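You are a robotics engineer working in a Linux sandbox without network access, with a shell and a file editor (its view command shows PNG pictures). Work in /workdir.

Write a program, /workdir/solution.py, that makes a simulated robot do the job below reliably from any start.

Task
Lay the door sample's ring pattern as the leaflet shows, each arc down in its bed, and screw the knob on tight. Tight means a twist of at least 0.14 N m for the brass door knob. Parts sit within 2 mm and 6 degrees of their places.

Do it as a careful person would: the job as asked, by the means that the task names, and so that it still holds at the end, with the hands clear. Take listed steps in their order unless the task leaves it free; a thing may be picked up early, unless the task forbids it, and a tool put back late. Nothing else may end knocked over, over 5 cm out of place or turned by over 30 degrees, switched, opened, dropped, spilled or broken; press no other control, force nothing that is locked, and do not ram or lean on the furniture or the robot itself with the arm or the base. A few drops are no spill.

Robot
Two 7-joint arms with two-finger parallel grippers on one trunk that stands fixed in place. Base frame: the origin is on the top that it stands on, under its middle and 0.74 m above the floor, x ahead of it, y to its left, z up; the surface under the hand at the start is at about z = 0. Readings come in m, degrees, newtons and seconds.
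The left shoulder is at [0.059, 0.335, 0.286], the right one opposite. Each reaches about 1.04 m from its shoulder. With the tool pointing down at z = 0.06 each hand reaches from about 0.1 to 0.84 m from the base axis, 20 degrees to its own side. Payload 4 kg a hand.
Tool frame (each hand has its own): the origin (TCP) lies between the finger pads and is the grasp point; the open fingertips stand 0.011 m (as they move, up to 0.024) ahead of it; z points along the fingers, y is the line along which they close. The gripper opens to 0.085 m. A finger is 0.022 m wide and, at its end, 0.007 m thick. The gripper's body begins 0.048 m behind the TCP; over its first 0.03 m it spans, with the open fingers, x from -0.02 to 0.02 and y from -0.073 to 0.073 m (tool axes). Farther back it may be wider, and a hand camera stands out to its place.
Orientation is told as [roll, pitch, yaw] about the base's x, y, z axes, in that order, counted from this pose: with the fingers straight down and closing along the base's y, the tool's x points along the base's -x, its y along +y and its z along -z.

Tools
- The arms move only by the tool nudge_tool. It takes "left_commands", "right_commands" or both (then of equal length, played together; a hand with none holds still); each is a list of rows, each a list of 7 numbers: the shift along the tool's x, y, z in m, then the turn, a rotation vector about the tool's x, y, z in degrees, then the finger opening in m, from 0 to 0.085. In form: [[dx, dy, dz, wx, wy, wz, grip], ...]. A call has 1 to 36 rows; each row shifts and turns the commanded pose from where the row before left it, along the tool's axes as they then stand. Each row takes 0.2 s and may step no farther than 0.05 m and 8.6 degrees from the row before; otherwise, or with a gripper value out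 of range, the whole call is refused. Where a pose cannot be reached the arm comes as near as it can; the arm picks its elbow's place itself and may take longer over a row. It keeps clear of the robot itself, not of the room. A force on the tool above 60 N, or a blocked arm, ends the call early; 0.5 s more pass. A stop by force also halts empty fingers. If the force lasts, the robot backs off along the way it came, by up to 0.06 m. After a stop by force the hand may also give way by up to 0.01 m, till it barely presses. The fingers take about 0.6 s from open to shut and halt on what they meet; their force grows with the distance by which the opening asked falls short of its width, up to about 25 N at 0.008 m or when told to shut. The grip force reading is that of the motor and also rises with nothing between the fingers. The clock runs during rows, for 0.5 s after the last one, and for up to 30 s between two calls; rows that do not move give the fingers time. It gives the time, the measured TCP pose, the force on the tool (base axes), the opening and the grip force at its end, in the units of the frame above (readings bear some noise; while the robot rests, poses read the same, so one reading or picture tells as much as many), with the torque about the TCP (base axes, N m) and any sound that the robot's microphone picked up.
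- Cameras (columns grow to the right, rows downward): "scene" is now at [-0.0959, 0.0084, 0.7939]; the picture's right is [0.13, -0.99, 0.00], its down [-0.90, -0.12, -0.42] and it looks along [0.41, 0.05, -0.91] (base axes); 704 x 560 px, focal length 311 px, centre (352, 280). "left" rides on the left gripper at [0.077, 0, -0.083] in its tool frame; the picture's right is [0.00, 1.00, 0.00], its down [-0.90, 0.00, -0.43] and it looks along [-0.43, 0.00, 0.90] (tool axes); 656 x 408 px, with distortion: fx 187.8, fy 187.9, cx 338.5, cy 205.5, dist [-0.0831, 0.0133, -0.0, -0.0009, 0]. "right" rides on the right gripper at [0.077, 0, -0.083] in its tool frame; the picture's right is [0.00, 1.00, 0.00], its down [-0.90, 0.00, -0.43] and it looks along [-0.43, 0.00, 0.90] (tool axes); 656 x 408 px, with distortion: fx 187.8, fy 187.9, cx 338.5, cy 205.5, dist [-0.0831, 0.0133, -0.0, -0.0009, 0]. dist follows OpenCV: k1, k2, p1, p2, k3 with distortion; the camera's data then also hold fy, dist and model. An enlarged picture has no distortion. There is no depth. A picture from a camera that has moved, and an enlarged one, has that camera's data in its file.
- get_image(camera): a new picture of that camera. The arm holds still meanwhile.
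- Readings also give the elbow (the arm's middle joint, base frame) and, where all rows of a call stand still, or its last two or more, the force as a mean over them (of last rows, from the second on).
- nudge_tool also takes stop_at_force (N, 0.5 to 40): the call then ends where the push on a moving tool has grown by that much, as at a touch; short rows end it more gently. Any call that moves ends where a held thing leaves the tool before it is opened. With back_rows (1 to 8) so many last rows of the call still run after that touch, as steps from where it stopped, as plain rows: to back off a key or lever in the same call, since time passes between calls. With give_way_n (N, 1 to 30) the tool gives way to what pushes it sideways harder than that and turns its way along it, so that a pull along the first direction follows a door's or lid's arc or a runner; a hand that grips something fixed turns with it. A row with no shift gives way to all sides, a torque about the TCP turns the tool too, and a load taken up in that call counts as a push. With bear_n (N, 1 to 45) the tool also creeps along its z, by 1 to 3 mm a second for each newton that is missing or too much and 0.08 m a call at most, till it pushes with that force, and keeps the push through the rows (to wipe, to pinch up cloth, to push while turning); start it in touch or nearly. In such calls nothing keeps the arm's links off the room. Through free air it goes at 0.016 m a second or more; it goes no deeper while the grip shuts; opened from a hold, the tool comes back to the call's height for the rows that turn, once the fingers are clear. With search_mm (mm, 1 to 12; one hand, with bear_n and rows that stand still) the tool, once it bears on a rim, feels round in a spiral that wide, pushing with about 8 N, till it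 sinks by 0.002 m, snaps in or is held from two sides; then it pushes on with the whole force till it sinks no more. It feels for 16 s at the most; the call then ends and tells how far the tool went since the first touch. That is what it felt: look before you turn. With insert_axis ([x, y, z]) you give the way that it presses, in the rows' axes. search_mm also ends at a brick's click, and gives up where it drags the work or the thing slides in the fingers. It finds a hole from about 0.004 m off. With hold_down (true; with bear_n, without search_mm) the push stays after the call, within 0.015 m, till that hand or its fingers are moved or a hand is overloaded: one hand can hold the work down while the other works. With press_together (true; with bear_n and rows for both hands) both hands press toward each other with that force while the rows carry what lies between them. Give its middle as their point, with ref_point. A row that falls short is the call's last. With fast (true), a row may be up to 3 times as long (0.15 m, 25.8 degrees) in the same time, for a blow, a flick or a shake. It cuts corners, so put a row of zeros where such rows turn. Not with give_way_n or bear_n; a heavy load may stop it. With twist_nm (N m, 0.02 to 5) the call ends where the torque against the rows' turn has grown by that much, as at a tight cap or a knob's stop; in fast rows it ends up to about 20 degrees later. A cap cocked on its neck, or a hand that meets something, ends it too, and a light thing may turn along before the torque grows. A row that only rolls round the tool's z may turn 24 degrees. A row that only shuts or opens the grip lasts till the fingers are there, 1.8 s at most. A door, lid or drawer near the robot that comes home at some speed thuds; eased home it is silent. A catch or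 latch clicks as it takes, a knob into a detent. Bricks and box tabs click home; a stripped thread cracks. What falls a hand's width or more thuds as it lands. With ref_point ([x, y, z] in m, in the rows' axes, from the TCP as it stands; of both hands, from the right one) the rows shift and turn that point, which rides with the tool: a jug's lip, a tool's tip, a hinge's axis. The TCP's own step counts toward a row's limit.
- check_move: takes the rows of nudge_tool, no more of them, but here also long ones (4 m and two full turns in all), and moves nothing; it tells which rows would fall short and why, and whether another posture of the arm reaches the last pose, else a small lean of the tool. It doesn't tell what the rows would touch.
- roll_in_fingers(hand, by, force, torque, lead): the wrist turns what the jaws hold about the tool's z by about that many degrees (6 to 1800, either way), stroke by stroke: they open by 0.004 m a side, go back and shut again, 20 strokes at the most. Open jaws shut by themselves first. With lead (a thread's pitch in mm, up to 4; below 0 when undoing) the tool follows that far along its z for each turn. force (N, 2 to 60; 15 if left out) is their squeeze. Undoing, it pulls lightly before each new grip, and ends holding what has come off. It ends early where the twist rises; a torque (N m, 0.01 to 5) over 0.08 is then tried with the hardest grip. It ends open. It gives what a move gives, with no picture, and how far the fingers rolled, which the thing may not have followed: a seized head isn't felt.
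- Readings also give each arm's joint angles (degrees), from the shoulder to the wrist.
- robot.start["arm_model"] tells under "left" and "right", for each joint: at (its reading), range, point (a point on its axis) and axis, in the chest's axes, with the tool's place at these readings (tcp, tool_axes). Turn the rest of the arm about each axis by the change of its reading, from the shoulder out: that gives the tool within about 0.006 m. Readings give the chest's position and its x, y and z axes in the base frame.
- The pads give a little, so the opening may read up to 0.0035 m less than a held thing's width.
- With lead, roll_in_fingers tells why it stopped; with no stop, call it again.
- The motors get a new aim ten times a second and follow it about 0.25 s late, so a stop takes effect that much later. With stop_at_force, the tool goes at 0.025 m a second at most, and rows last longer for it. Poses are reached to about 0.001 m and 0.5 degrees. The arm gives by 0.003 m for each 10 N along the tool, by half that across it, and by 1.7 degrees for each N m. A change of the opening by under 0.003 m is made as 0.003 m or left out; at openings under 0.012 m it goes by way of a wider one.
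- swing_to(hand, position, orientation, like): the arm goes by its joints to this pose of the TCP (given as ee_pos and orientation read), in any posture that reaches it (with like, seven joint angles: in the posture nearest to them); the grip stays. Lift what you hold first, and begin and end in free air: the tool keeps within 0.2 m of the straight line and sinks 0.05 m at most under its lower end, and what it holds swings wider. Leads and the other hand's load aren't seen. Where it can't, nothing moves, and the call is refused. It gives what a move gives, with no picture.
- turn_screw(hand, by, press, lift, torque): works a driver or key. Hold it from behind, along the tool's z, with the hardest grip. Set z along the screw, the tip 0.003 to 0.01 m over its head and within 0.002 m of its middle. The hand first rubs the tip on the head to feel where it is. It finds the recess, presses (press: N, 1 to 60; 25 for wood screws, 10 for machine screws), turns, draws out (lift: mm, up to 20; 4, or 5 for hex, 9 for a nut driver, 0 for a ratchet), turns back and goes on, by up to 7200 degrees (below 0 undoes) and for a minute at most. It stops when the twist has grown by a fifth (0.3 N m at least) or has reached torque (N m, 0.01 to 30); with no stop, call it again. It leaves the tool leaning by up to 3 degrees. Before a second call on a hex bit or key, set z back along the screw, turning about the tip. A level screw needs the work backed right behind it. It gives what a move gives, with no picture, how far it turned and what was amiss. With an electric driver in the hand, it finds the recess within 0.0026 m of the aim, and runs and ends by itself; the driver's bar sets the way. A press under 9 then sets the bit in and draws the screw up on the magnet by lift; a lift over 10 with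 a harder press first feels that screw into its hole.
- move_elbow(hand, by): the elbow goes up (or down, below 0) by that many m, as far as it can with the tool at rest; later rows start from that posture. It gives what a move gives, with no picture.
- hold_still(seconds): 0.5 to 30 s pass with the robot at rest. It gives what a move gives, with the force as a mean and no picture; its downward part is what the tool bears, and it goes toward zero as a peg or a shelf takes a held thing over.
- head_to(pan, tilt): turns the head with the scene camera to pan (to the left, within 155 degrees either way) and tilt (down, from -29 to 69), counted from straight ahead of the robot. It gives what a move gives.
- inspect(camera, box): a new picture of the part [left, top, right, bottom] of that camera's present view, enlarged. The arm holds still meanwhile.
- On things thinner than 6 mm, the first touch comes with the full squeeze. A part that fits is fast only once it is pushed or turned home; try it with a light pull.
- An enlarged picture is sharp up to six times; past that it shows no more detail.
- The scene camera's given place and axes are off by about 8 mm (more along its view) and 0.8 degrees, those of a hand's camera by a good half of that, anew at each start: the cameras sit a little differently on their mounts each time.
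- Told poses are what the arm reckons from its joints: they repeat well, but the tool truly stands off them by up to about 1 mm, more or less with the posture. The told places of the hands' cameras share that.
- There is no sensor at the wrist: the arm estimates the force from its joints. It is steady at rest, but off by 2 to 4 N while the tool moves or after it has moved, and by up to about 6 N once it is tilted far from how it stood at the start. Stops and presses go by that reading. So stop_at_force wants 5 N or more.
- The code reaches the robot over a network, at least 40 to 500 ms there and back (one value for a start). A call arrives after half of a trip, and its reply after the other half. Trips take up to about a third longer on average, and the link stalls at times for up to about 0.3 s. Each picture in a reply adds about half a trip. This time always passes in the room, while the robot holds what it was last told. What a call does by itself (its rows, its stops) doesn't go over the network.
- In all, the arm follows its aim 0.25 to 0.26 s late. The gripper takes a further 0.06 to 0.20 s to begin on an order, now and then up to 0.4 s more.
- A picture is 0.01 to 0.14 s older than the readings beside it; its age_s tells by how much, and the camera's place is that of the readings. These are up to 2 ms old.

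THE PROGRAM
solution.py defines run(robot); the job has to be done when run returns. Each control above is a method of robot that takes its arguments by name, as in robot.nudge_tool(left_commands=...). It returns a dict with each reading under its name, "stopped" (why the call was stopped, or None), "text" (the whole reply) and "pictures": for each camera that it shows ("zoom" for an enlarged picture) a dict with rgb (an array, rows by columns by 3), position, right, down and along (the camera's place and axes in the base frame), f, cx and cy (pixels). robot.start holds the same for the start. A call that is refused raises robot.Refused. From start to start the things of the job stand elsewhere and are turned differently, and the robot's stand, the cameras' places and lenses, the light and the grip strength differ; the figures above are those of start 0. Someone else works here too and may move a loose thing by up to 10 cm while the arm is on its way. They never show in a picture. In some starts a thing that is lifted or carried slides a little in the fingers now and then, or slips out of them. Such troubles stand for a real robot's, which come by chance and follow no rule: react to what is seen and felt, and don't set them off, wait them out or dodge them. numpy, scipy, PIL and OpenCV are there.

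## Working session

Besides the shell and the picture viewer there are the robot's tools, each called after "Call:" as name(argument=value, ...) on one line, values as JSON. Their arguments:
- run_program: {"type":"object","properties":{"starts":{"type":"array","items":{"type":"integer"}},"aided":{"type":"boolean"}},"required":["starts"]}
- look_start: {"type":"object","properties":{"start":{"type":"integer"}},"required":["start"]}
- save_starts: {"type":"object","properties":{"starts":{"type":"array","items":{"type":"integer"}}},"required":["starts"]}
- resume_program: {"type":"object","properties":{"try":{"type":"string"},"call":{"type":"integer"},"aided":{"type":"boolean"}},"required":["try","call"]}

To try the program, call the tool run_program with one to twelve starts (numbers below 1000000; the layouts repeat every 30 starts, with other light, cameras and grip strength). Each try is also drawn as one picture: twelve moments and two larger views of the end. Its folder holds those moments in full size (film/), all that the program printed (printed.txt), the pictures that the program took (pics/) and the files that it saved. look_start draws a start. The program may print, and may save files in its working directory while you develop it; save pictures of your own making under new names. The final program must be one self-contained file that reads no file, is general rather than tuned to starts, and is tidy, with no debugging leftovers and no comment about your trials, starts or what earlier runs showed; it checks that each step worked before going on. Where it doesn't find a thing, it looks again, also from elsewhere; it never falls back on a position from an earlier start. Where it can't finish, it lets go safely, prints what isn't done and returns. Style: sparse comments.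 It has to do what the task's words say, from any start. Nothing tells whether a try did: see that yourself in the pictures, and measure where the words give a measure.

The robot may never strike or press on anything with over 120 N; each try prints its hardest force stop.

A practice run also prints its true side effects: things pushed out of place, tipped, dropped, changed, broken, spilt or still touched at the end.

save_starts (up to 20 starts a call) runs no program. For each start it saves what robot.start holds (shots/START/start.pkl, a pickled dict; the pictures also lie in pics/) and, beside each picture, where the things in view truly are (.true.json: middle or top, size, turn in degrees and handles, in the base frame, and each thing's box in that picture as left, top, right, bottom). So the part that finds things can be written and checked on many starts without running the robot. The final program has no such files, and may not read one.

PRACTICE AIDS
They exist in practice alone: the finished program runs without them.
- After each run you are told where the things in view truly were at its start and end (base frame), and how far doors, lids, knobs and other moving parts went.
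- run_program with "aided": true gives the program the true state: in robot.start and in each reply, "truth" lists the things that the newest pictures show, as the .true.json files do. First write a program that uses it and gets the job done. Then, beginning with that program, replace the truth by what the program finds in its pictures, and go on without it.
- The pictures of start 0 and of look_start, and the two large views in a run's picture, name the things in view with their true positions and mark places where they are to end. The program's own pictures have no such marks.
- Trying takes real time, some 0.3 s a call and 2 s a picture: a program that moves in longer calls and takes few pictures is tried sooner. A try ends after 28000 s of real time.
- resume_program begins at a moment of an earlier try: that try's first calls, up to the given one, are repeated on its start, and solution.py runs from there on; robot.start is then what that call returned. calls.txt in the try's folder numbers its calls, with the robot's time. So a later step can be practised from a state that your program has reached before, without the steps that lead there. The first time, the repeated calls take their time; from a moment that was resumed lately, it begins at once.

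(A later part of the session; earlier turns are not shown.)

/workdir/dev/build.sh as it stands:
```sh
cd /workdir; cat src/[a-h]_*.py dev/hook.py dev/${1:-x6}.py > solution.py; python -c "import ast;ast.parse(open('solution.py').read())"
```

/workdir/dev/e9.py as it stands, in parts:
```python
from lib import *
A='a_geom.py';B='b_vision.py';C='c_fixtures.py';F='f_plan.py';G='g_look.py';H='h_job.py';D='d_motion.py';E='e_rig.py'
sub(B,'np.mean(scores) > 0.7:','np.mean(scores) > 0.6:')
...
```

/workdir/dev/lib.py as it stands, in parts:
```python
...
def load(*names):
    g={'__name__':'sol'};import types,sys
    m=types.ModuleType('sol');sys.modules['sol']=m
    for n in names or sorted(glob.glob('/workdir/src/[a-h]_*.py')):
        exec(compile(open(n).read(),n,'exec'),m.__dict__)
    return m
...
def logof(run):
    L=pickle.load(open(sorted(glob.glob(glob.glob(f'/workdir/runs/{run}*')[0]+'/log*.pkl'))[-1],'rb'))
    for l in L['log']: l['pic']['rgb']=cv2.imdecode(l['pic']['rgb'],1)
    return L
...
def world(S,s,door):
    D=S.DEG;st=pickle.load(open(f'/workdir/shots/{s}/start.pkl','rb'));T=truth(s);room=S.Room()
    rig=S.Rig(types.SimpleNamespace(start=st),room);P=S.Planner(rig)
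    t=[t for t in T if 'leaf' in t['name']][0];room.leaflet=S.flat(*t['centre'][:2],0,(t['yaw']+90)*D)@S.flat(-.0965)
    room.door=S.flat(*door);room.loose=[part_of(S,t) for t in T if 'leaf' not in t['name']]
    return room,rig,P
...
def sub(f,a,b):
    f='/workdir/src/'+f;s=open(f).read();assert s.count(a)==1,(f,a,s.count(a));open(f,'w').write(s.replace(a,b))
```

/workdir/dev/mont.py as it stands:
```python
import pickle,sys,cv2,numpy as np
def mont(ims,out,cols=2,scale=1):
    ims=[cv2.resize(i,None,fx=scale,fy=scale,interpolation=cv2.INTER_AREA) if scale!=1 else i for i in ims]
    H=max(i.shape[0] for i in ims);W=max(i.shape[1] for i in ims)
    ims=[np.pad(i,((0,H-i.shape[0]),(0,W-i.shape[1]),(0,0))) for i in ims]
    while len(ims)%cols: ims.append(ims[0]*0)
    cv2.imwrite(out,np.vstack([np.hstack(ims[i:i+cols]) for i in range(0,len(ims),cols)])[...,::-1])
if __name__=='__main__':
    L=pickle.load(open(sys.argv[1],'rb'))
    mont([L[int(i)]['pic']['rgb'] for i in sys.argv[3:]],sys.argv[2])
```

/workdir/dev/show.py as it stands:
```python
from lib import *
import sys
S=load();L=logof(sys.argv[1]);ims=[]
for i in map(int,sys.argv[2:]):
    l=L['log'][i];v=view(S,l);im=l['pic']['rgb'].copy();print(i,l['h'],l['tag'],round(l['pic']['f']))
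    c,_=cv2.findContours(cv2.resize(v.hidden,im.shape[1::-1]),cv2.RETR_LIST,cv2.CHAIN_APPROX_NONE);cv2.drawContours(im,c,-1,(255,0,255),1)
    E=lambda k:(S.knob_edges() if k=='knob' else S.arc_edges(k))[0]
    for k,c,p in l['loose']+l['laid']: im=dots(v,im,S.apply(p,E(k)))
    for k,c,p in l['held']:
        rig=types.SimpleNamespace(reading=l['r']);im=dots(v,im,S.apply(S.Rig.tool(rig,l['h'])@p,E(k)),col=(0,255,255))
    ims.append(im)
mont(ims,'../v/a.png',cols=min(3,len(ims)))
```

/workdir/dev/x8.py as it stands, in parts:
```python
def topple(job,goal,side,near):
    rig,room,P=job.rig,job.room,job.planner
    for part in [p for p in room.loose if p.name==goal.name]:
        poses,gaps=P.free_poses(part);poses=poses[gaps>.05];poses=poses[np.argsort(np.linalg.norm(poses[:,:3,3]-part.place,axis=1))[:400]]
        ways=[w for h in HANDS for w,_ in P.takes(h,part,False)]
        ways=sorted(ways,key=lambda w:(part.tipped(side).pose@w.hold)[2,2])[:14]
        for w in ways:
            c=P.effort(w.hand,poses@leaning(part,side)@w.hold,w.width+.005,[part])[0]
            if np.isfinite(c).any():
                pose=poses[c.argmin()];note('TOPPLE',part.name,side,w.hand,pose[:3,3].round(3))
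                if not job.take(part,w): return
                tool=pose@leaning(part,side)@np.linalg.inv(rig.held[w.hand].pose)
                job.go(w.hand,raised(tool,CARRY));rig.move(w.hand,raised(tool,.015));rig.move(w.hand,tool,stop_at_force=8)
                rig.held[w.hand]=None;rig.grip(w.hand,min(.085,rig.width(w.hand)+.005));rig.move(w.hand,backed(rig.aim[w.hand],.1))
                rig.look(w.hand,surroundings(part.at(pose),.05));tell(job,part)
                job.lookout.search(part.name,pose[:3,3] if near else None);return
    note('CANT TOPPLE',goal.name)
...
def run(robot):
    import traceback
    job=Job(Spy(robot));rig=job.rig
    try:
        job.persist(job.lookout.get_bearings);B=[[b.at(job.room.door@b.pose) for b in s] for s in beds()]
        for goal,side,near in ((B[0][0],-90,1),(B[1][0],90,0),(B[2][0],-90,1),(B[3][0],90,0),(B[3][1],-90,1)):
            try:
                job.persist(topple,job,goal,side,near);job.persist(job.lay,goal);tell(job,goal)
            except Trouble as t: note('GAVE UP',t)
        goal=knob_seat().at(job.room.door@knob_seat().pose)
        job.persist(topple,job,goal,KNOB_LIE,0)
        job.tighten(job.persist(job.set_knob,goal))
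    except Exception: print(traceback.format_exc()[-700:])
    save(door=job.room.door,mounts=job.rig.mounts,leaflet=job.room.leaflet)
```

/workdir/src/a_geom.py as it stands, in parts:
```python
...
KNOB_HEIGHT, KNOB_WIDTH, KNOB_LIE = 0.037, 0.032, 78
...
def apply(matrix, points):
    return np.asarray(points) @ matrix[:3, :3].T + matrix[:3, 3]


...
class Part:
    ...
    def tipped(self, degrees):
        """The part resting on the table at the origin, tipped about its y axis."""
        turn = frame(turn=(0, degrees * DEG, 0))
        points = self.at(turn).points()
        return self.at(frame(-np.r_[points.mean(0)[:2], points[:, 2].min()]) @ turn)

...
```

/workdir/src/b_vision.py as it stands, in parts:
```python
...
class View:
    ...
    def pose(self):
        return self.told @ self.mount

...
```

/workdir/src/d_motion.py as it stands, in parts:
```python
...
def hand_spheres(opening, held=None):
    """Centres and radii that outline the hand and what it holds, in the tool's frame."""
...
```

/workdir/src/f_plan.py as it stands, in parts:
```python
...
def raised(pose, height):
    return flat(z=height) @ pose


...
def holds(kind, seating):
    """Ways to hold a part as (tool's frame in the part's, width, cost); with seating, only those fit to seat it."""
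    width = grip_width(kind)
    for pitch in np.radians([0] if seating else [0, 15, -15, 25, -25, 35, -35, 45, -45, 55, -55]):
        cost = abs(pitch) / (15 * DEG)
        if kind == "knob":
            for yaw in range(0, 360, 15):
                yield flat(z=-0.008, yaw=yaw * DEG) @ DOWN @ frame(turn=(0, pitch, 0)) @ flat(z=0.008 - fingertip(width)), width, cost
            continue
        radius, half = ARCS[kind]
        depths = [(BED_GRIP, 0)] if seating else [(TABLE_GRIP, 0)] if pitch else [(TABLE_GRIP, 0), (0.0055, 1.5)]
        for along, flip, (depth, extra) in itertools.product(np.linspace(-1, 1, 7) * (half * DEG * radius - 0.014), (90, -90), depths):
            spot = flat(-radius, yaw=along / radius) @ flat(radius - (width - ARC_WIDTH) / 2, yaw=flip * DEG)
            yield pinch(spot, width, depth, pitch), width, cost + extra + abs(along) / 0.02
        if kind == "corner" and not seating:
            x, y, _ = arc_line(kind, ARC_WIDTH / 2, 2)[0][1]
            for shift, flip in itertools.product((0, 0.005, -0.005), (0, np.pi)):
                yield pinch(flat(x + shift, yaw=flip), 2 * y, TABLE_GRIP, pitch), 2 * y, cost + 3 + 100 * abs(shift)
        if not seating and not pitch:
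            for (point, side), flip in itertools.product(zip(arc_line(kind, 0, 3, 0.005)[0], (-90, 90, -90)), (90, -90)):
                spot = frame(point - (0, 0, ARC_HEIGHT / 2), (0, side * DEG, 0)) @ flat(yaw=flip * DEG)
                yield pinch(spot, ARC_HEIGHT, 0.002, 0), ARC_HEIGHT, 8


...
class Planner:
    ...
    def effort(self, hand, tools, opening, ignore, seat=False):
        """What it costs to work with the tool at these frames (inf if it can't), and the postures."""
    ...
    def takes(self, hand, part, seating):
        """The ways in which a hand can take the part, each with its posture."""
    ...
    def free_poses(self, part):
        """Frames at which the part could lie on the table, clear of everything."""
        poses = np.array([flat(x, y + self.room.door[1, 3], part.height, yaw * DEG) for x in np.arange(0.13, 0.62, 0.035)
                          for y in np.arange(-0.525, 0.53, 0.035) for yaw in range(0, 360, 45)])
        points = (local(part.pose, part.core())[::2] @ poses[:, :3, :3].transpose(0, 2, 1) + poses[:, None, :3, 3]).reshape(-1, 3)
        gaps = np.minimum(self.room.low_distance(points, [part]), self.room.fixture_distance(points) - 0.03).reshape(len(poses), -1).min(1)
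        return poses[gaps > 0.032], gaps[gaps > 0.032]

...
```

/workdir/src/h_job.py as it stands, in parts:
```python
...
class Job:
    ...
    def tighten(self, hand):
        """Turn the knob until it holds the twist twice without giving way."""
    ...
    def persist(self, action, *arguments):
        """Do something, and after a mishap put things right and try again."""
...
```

```bash
cd /workdir; grep -vE "^  (door|held|seat|rub)|^width|^gripped" runs/020_start10/notes.txt | sed 's/array//g; s/np.float64//g' | cut -c1-230
```

```text
CANT TOPPLE teal inner arc #13
== teal inner arc right 0.3 direct 0 0 79.3 #13
  laid 0.89 1.4 #19
TRUE [([0.339, -0.2, 0.025], 90.0, 0)] #19
CANT TOPPLE gold middle arc #19
== gold middle arc right 0.4 direct 0 0 133.3 #19
  laid 0.98 0.6 #25
TRUE [([0.401, -0.158, 0.025], -45.0, 0)] #25
CANT TOPPLE teal outer arc #25
== teal outer arc right 0.0 direct 0 0 188.2 #25
  laid 0.93 0.8 #31
TRUE [([0.422, -0.139, 0.025], -45.0, 0), ([0.465, 0.099, 0.007], -80.0, 0)] #31
TOPPLE cream corner arc 90 left [0.27  0.115 0.014] #31
TROUBLE the fingers didn't close on the cream corner arc 297.3 #33
TOPPLE cream corner arc 90 left [0.27  0.115 0.014] #33
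== cream corner arc left 0.1 direct 0 0 333.0 #35
  laid 1.0 0.4 #41
TRUE [([0.18, -0.09, 0.007], 30.0, 0), ([0.461, -0.098, 0.025], 135.0, 0), ([0.355, 0.243, 0.007], 67.0, 0), ([0.167, 0.309, 0.007], 40.0, 0)] #41
TOPPLE cream corner arc -90 right [0.2   0.185 0.014] #41
TRUE [([0.201, 0.183, 0.01], 45.0, 90), ([0.461, -0.098, 0.025], 135.0, 0), ([0.355, 0.243, 0.007], 67.0, 0), ([0.167, 0.309, 0.007], 40.0, 0)] #45
search cream corner arc #45
toppled [('cream corner arc', (0.92), ([0.202 , 0.1834, 0.0101]), ([ 1., -0., -0.]))] #49
== cream corner arc right 7.7 relay 25 0 473.1 #49
== cream corner arc right 0.1 direct 0 0 532.1 #53
  laid 0.97 0.6 #59
TRUE [([0.198, 0.114, 0.007], -91.0, 0), ([0.461, -0.098, 0.025], 135.0, 0), ([0.461, -0.301, 0.025], 46.0, 0), ([0.167, 0.309, 0.007], 40.0, 0)] #59
TOPPLE brass knob 78 left [ 0.165 -0.34   0.037] #59
TRUE [([0.165, -0.34, 0.014], 147.0, 77)] #63
search brass knob #63
clue [ 0.168 -0.338  0.02 ] #70
toppled [('brass knob', (0.7), ([ 0.1652, -0.3413,  0.0143]), ([-0.98,  0.  ,  0.21]))] #72
== brass knob left 2.8 relay 25 0 673.0 #72
== brass knob left 0.0 direct 0 0 724.5 #76
  touch 0.1 0.1 -6.0 0.0 -0.0 0.1 #81
  roll [ 0.3601 -0.1994  0.0664] 910.0 None #81
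  roll [ 0.36   -0.1994  0.0648] 720.0 None #81
  roll [ 0.3605 -0.1999  0.0633] 502.0 the twist at the wrist rose to the torque asked for #81
  roll [ 0.3606 -0.2     0.0628] 1.0 the twist at the wrist rose to the torque asked for #81
```

```bash
cd /workdir && grep -nE "^width|^gripped" runs/020_start10/notes.txt | cut -c1-150; cd dev; python show.py 020 31 32 33 34 70 71; python -c "
from lib import *
L=logof('020')
for i in (30,31,32,33,34):
    l=L['log'][i];print(i,l['r']['t'],[(t['centre'],t['yaw'],t['tilt']) for t in l['truth'] if 'corner' in t['name']])
"; grep -n "" ../runs/020_start10/calls.txt | awk -F: '$1>=84 && $1<=104' | cut -c1-170
```

```text
3:width teal inner arc 0.0174 0.017 43.5 moved 0.0019 #15
4:gripped 0.96 0.1 -0.2 -0.0 -0.0 -0.0 -0.4 #16
15:width gold middle arc 0.016 0.0161 42.8 moved 0.001 #21
16:gripped 0.77 -0.2 -0.3 -0.0 0.0 0.0 0.5 #22
27:width teal outer arc 0.0157 0.0161 42.5 moved 0.0012 #27
28:gripped 0.85 0.0 -0.1 -0.0 0.0 0.0 0.1 #28
38:width cream corner arc 0.0498 0.0 35.3 moved 0.0002 #33
42:width cream corner arc 0.0179 0.018 42.3 moved 0.0022 #37
43:gripped 0.98 0.3 -0.8 -0.0 0.0 0.0 -1.5 #38
53:width cream corner arc 0.0498 0.0496 43.1 moved 0.0024 #43
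54:gripped 1.0 0.3 -0.1 -0.0 -0.0 -0.0 -0.3 #44
59:width cream corner arc 0.0498 0.0496 42.6 moved 0.0016 #51
60:gripped 0.96 0.0 0.0 0.0 0.0 0.0 -0.0 #52
62:width cream corner arc 0.0179 0.018 43.7 moved 0.0012 #55
63:gripped 0.85 -0.1 -0.0 -0.0 0.0 0.0 0.9 #56
73:width brass knob 0.032 0.0316 43.0 moved 0.0007 #61
74:gripped 0.97 0.0 -1.0 -0.0 -0.0 0.0 0.0 #62
80:width brass knob 0.032 0.0316 42.4 moved 0.0007 #74
81:gripped 0.83 0.0 0.0 0.0 0.0 0.0 -0.0 #75
83:width brass knob 0.032 0.0319 43.0 moved 0.0002 #78
84:gripped 0.97 0.5 -0.0 -0.0 0.0 -0.0 0.0 #79
31 left look/look_at/approach/take 771
32 left look/look_at/approach/take 993
33 left look/look_at/approach/take 771
34 left look/approach/take/topple 245
70 right look/views_round/survey/<lambda> 285
71 right look/views_round/survey/<lambda> 284
30 241.0 [([0.18, -0.09, 0.007], 30.0, 0), ([0.439, 0.24, 0.007], 104.0, 0), ([0.355, 0.243, 0.007], 67.0, 0), ([0.171, 0.185, 0.007], -14.0, 0)]
31 288.8 [([0.18, -0.09, 0.007], 30.0, 0), ([0.439, 0.24, 0.007], 104.0, 0), ([0.355, 0.243, 0.007], 67.0, 0), ([0.171, 0.185, 0.007], -14.0, 0)]
32 291.5 [([0.18, -0.09, 0.007], 30.0, 0), ([0.439, 0.24, 0.007], 104.0, 0), ([0.355, 0.243, 0.007], 67.0, 0), ([0.171, 0.185, 0.007], -14.0, 0)]
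33 330.9 [([0.18, -0.09, 0.007], 30.0, 0), ([0.439, 0.24, 0.007], 104.0, 0), ([0.355, 0.243, 0.007], 67.0, 0), ([0.167, 0.309, 0.007], 40.0, 0)]
34 333.0 [([0.18, -0.09, 0.007], 30.0, 0), ([0.439, 0.24, 0.007], 104.0, 0), ([0.355, 0.243, 0.007], 67.0, 0), ([0.167, 0.309, 0.007], 40.0, 0)]
84:84 227.8 s inspect
85:85 229.7 s nudge_tool
86:86 237.9 s nudge_tool
87:87 239.2 s nudge_tool
88:88 241.0 s nudge_tool
89:89 241.6 s inspect
90:90 274.4 s swing_to
91:91 275.8 s nudge_tool
92:92 279.0 s swing_to
93:93 282.4 s swing_to
94:94 285.6 s swing_to
95:95 288.8 s swing_to
96:96 289.3 s inspect
97:97 291.5 s nudge_tool
98:98 291.9 s inspect
99:99 293.6 s nudge_tool
100:100 295.2 s nudge_tool
101:101 297.3 s nudge_tool
102:102 298.9 s nudge_tool
103:103 329.1 s nudge_tool
104:104 330.9 s swing_to
```

View /workdir/v/a.png

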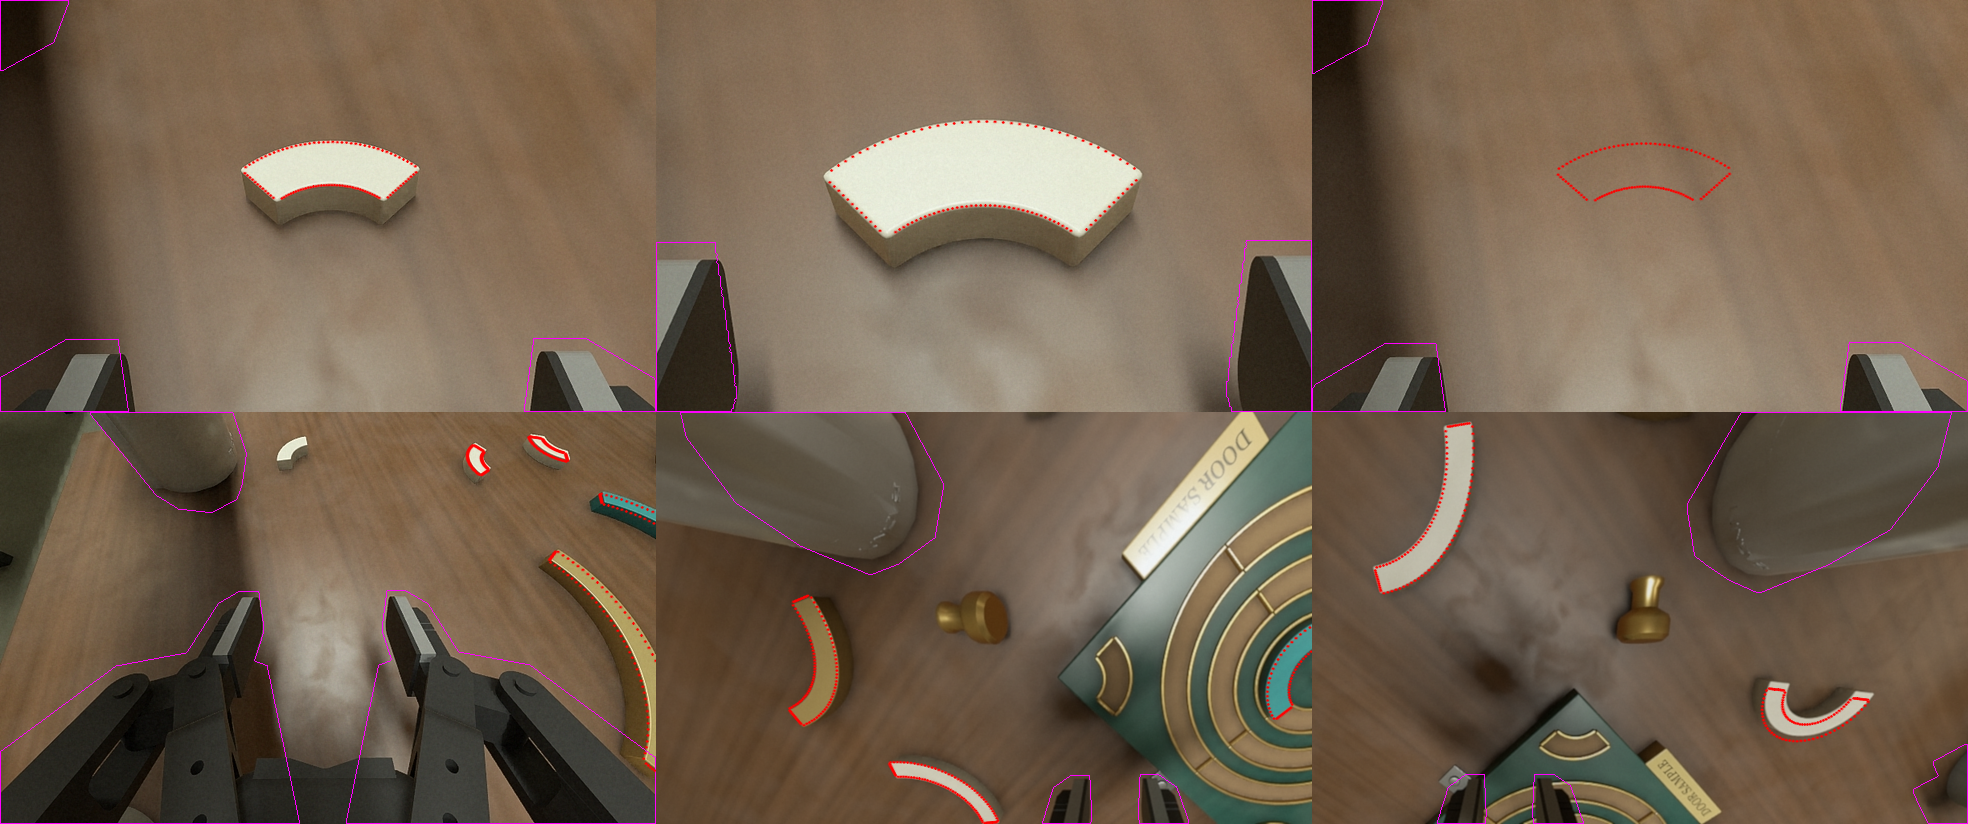

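```bash
cd /workdir/dev && python - <<'EOF'
from lib import *
sub('f_plan.py','itertools.product((0, 0.005, -0.005), (0, np.pi))','itertools.product((0, 0.005, -0.005) if cost < 2 else (0,), (0, np.pi))')
S=load();D=S.DEG
room,rig,P=world(S,10,(0.36,-0.2,0,0))
for name,side in(('teal inner arc',-90),('teal inner arc',90),('gold middle arc',90),('gold middle arc',-90),('teal outer arc',-90),('teal outer arc',90)):
    part=[p for p in room.loose if p.name==name][0]
    poses,gaps=P.free_poses(part);poses=poses[gaps>.05];poses=poses[np.argsort(np.linalg.norm(poses[:,:3,3]-part.place,axis=1))[:64]]
    ways=[w for h in S.HANDS for w,_ in P.takes(h,part,False)]
    for k in(1,.9,.8):
        st=part.tipped(side*k).pose
        low=lambda w:S.apply(st@w.hold,S.hand_spheres(w.width+.005)[0])[:,2]-S.hand_spheres(w.width+.005)[1]
        w=max(ways,key=lambda w:low(w).min());print(name,side*k,len(ways),round(low(w).min()*1e3,1),round((st@w.hold)[2,2],2))
EOF
```

```text
teal inner arc -90 188 -2.3 -0.49
teal inner arc -81.0 188 0.7 -0.6
teal inner arc -72.0 188 9.0 -0.46
teal inner arc 90 188 9.2 -0.75
teal inner arc 81.0 188 12.4 -0.83
teal inner arc 72.0 188 15.4 -0.89
gold middle arc 90 236 -10.4 -0.38
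gold middle arc 81.0 236 -1.9 -0.49
gold middle arc 72.0 236 1.7 -0.58
gold middle arc -90 236 -16.6 -0.38
gold middle arc -81.0 236 -5.3 -0.39
gold middle arc -72.0 236 2.1 -0.47
teal outer arc -90 276 -15.5 -0.29
teal outer arc -81.0 276 -0.6 -0.4
teal outer arc -72.0 276 6.9 -0.5
teal outer arc 90 276 6.1 -0.49
teal outer arc 81.0 276 9.7 -0.58
teal outer arc 72.0 276 12.8 -0.65
```

```bash
cd /workdir && python - <<'EOF'
s=open('dev/x8.py').read()
s=s.replace("ways=sorted(ways,key=lambda w:(part.tipped(side).pose@w.hold)[2,2])[:14]","st=part.tipped(side).pose\n        low=lambda w:(apply(st@w.hold,hand_spheres(w.width+.005)[0])[:,2]-hand_spheres(w.width+.005)[1]).min()\n        ways=sorted(ways,key=lambda w:-min(low(w),.002)+w.cost*1e-5)[:8]")
s=s.replace("c=P.effort(w.hand,poses@leaning","up=max(0,.002-low(w));c=P.effort(w.hand,raised(poses,up)@leaning").replace("pose=poses[c.argmin()];","pose=raised(poses[c.argmin()],up);").replace("[:400]]","[:200]]")
s=s.replace("((B[0][0],-90,1),(B[1][0],90,0),(B[2][0],-90,1),(B[3][0],90,0),(B[3][1],-90,1))","((B[0][0],90,1),(B[1][0],80,0),(B[1][1],-79,1),(B[2][0],90,1),(B[2][1],-80,0),(B[3][0],90,0))")
s=s.replace("        job.persist(topple,job,goal,KNOB_LIE,0)\n        job.tighten(job.persist(job.set_knob,goal))\n","")
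open('dev/x8.py','w').write(s)
EOF
sh dev/build.sh x8
```

```text
(no output)
```

Call:
run_program(starts=[11], aided=true)

```text
start 11: the program ran to its end; ended at 824 s after 458 calls; force stops 0; side effects: none; picture: runs/021_start11/film.png
truly, at the start (base frame, m): cream inner arc middle [0.272, -0.418, 0.007], turned -18.0 degrees; teal inner arc middle [0.461, -0.312, 0.007], turned -151.0 degrees; gold middle arc middle [0.44, -0.21, 0.007], turned -32.0 degrees; cream middle arc middle [0.102, -0.205, 0.007], turned -108.0 degrees; gold middle arc middle [0.182, -0.154, 0.007], turned 112.0 degrees; cream middle arc middle [0.325, -0.32, 0.007], turned 147.0 degrees; teal outer arc middle [0.352, 0.439, 0.007], turned 75.0 degrees; gold outer arc middle [0.434, 0.297, 0.007], turned -89.0 degrees; teal outer arc middle [0.493, 0.255, 0.007], turned -89.0 degrees; gold outer arc middle [0.139, 0.214, 0.007], turned 90.0 degrees; cream corner arc middle [0.303, 0.204, 0.007], turned -86.0 degrees; cream corner arc middle [0.248, 0.521, 0.007], turned -73.0 degrees; cream corner arc middle [0.172, 0.37, 0.007], turned 87.0 degrees; cream corner arc middle [0.467, 0.461, 0.007], turned 77.0 degrees; brass door knob middle [0.312, -0.14, 0.019], turned -8.0 degrees; door sample leaflet middle [0.65, 0.025, 0.133], turned -89.0 degrees
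truly, at the end (base frame, m): cream inner arc middle [0.272, -0.418, 0.007], turned -18.0 degrees; teal inner arc middle [0.338, 0.0, 0.025], turned 90.0 degrees; gold middle arc middle [0.402, 0.041, 0.026], turned -45.0 degrees; cream middle arc middle [0.198, -0.246, 0.007], turned -129.0 degrees; gold middle arc middle [0.483, -0.346, 0.016], turned 89.0 degrees; cream middle arc middle [0.401, -0.041, 0.025], turned -135.0 degrees; teal outer arc middle [0.286, 0.42, 0.007], turned 92.0 degrees; gold outer arc middle [0.421, -0.061, 0.025], turned -135.0 degrees; teal outer arc middle [0.422, 0.061, 0.025], turned -45.0 degrees; gold outer arc middle [0.57, 0.413, 0.007], turned -19.0 degrees; cream corner arc middle [0.303, 0.204, 0.007], turned -86.0 degrees; cream corner arc middle [0.363, 0.436, 0.007], turned -123.0 degrees; cream corner arc middle [0.172, 0.37, 0.007], turned 87.0 degrees; cream corner arc middle [0.461, 0.101, 0.025], turned 136.0 degrees; brass door knob middle [0.312, -0.14, 0.019], turned -8.0 degrees; door sample leaflet middle [0.65, 0.025, 0.133], turned -89.0 degrees
```

```bash
cd /workdir; grep -vE "^  (door|held|seat|rub)|^gripped" runs/021_start11/notes.txt | sed 's/array//g; s/np.float64//g' | cut -c1-200
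```

```text
TOPPLE teal inner arc 90 left [ 0.585 -0.385  0.014] #13
width teal inner arc 0.0174 0.0171 35.1 moved 0.0035 #15
TRUE [([0.594, -0.392, 0.02], 44.0, 90)] #17
search teal inner arc #17
toppled [('teal inner arc', (0.68), ([ 0.5965, -0.3908,  0.0189]), ([-1.,  0., -0.]))] #21
== teal inner arc right 4.1 relay 25 0 140.1 #21
width teal inner arc 0.0174 0.0156 35.5 moved 0.0015 #23
== teal inner arc right 0.0 direct 0 0 178.1 #25
width teal inner arc 0.0174 0.0171 34.7 moved 0.0017 #27
  laid 0.89 0.6 #31
TRUE [([0.338, 0.0, 0.025], 90.0, 0)] #31
TOPPLE gold middle arc 80 right [ 0.48  -0.35   0.017] #31
width gold middle arc 0.016 0.0156 34.7 moved 0.0036 #33
TRUE [([0.44, -0.21, 0.007], -32.0, 0), ([0.483, -0.346, 0.016], 89.0, 90)] #35
search gold middle arc #35
clue [ 0.482 -0.346  0.02 ] #42
toppled [] #46
search gold middle arc #46
toppled [] #50
search gold middle arc #50
== gold middle arc left 0.0 direct 0 0 327.2 #57
width gold middle arc 0.016 0.016 34.7 moved 0.0009 #59
  laid 0.95 1.4 #63
TRUE [([0.402, 0.041, 0.026], -45.0, 3), ([0.483, -0.346, 0.016], 89.0, 90)] #63
TOPPLE cream middle arc -79 left [ 0.2   -0.245  0.021] #63
width cream middle arc 0.016 0.0156 34.9 moved 0.0014 #65
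TRUE [([0.198, -0.246, 0.007], -129.0, 0), ([0.325, -0.32, 0.007], 147.0, 0)] #67
search cream middle arc #67
stray cream middle arc 1.0 [ 0.2051 -0.2515  0.0135] 1 #70
== cream middle arc left 0.5 direct 0 0 417.7 #70
width cream middle arc 0.016 0.016 34.6 moved 0.002 #72
  laid 0.96 1.0 #76
TRUE [([0.198, -0.246, 0.007], -129.0, 0), ([0.402, -0.041, 0.025], -135.0, 0)] #76
TOPPLE teal outer arc 90 right [0.34  0.42  0.014] #76
width teal outer arc 0.0157 0.0152 35.2 moved 0.0021 #78
TRUE [([0.35, 0.421, 0.02], 89.0, 90), ([0.493, 0.255, 0.007], -89.0, 0)] #80
search teal outer arc #80
toppled [] #84
search teal outer arc #84
clue [0.351 0.466 0.02 ] #91
toppled [('teal outer arc', (0.61), ([0.3497, 0.4162, 0.017 ]), ([-1.,  0.,  0.]))] #95
== teal outer arc left 8.0 relay 90 45 558.8 #95
width teal outer arc 0.014 0.0141 34.8 moved 0.0035 #97
TROUBLE the teal outer arc slipped out 571.7 #98
search teal outer arc #98
stray teal outer arc 0.91 [0.3006 0.4219 0.013 ] 0 #102
== teal outer arc left 0.1 direct 0 0 592.8 #102
width teal outer arc 0.0157 0.016 34.8 moved 0.0005 #104
  laid 0.87 0.7 #108
TRUE [([0.286, 0.42, 0.007], 92.0, 180), ([0.422, 0.061, 0.025], -45.0, 0)] #108
TOPPLE gold outer arc -80 right [0.585 0.455 0.022] #108
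width gold outer arc 0.0157 0.0156 35.2 moved 0.0026 #110
TRUE [([0.434, 0.297, 0.007], -89.0, 0), ([0.57, 0.413, 0.007], -19.0, 0)] #112
search gold outer arc #112
== gold outer arc left 0.0 direct 0 0 694.9 #119
width gold outer arc 0.0157 0.016 35.1 moved 0.0008 #121
  laid 0.8 0.3 #125
TRUE [([0.421, -0.061, 0.025], -135.0, 0), ([0.57, 0.413, 0.007], -19.0, 0)] #125
TOPPLE cream corner arc 90 right [0.375 0.42  0.049] #125
width cream corner arc 0.0179 0.016 34.6 moved 0.0009 #127
TRUE [([0.303, 0.204, 0.007], -86.0, 0), ([0.363, 0.436, 0.007], -123.0, 0), ([0.172, 0.37, 0.007], 87.0, 0), ([0.467, 0.461, 0.007], 77.0, 0)] #129
search cream corner arc #129
== cream corner arc left 0.2 direct 0 0 785.0 #136
width cream corner arc 0.0179 0.0179 34.7 moved 0.0009 #138
  laid 0.98 0.7 #142
TRUE [([0.303, 0.204, 0.007], -86.0, 0), ([0.363, 0.436, 0.007], -123.0, 0), ([0.172, 0.37, 0.007], 87.0, 0), ([0.461, 0.101, 0.025], 136.0, 0)] #142
```

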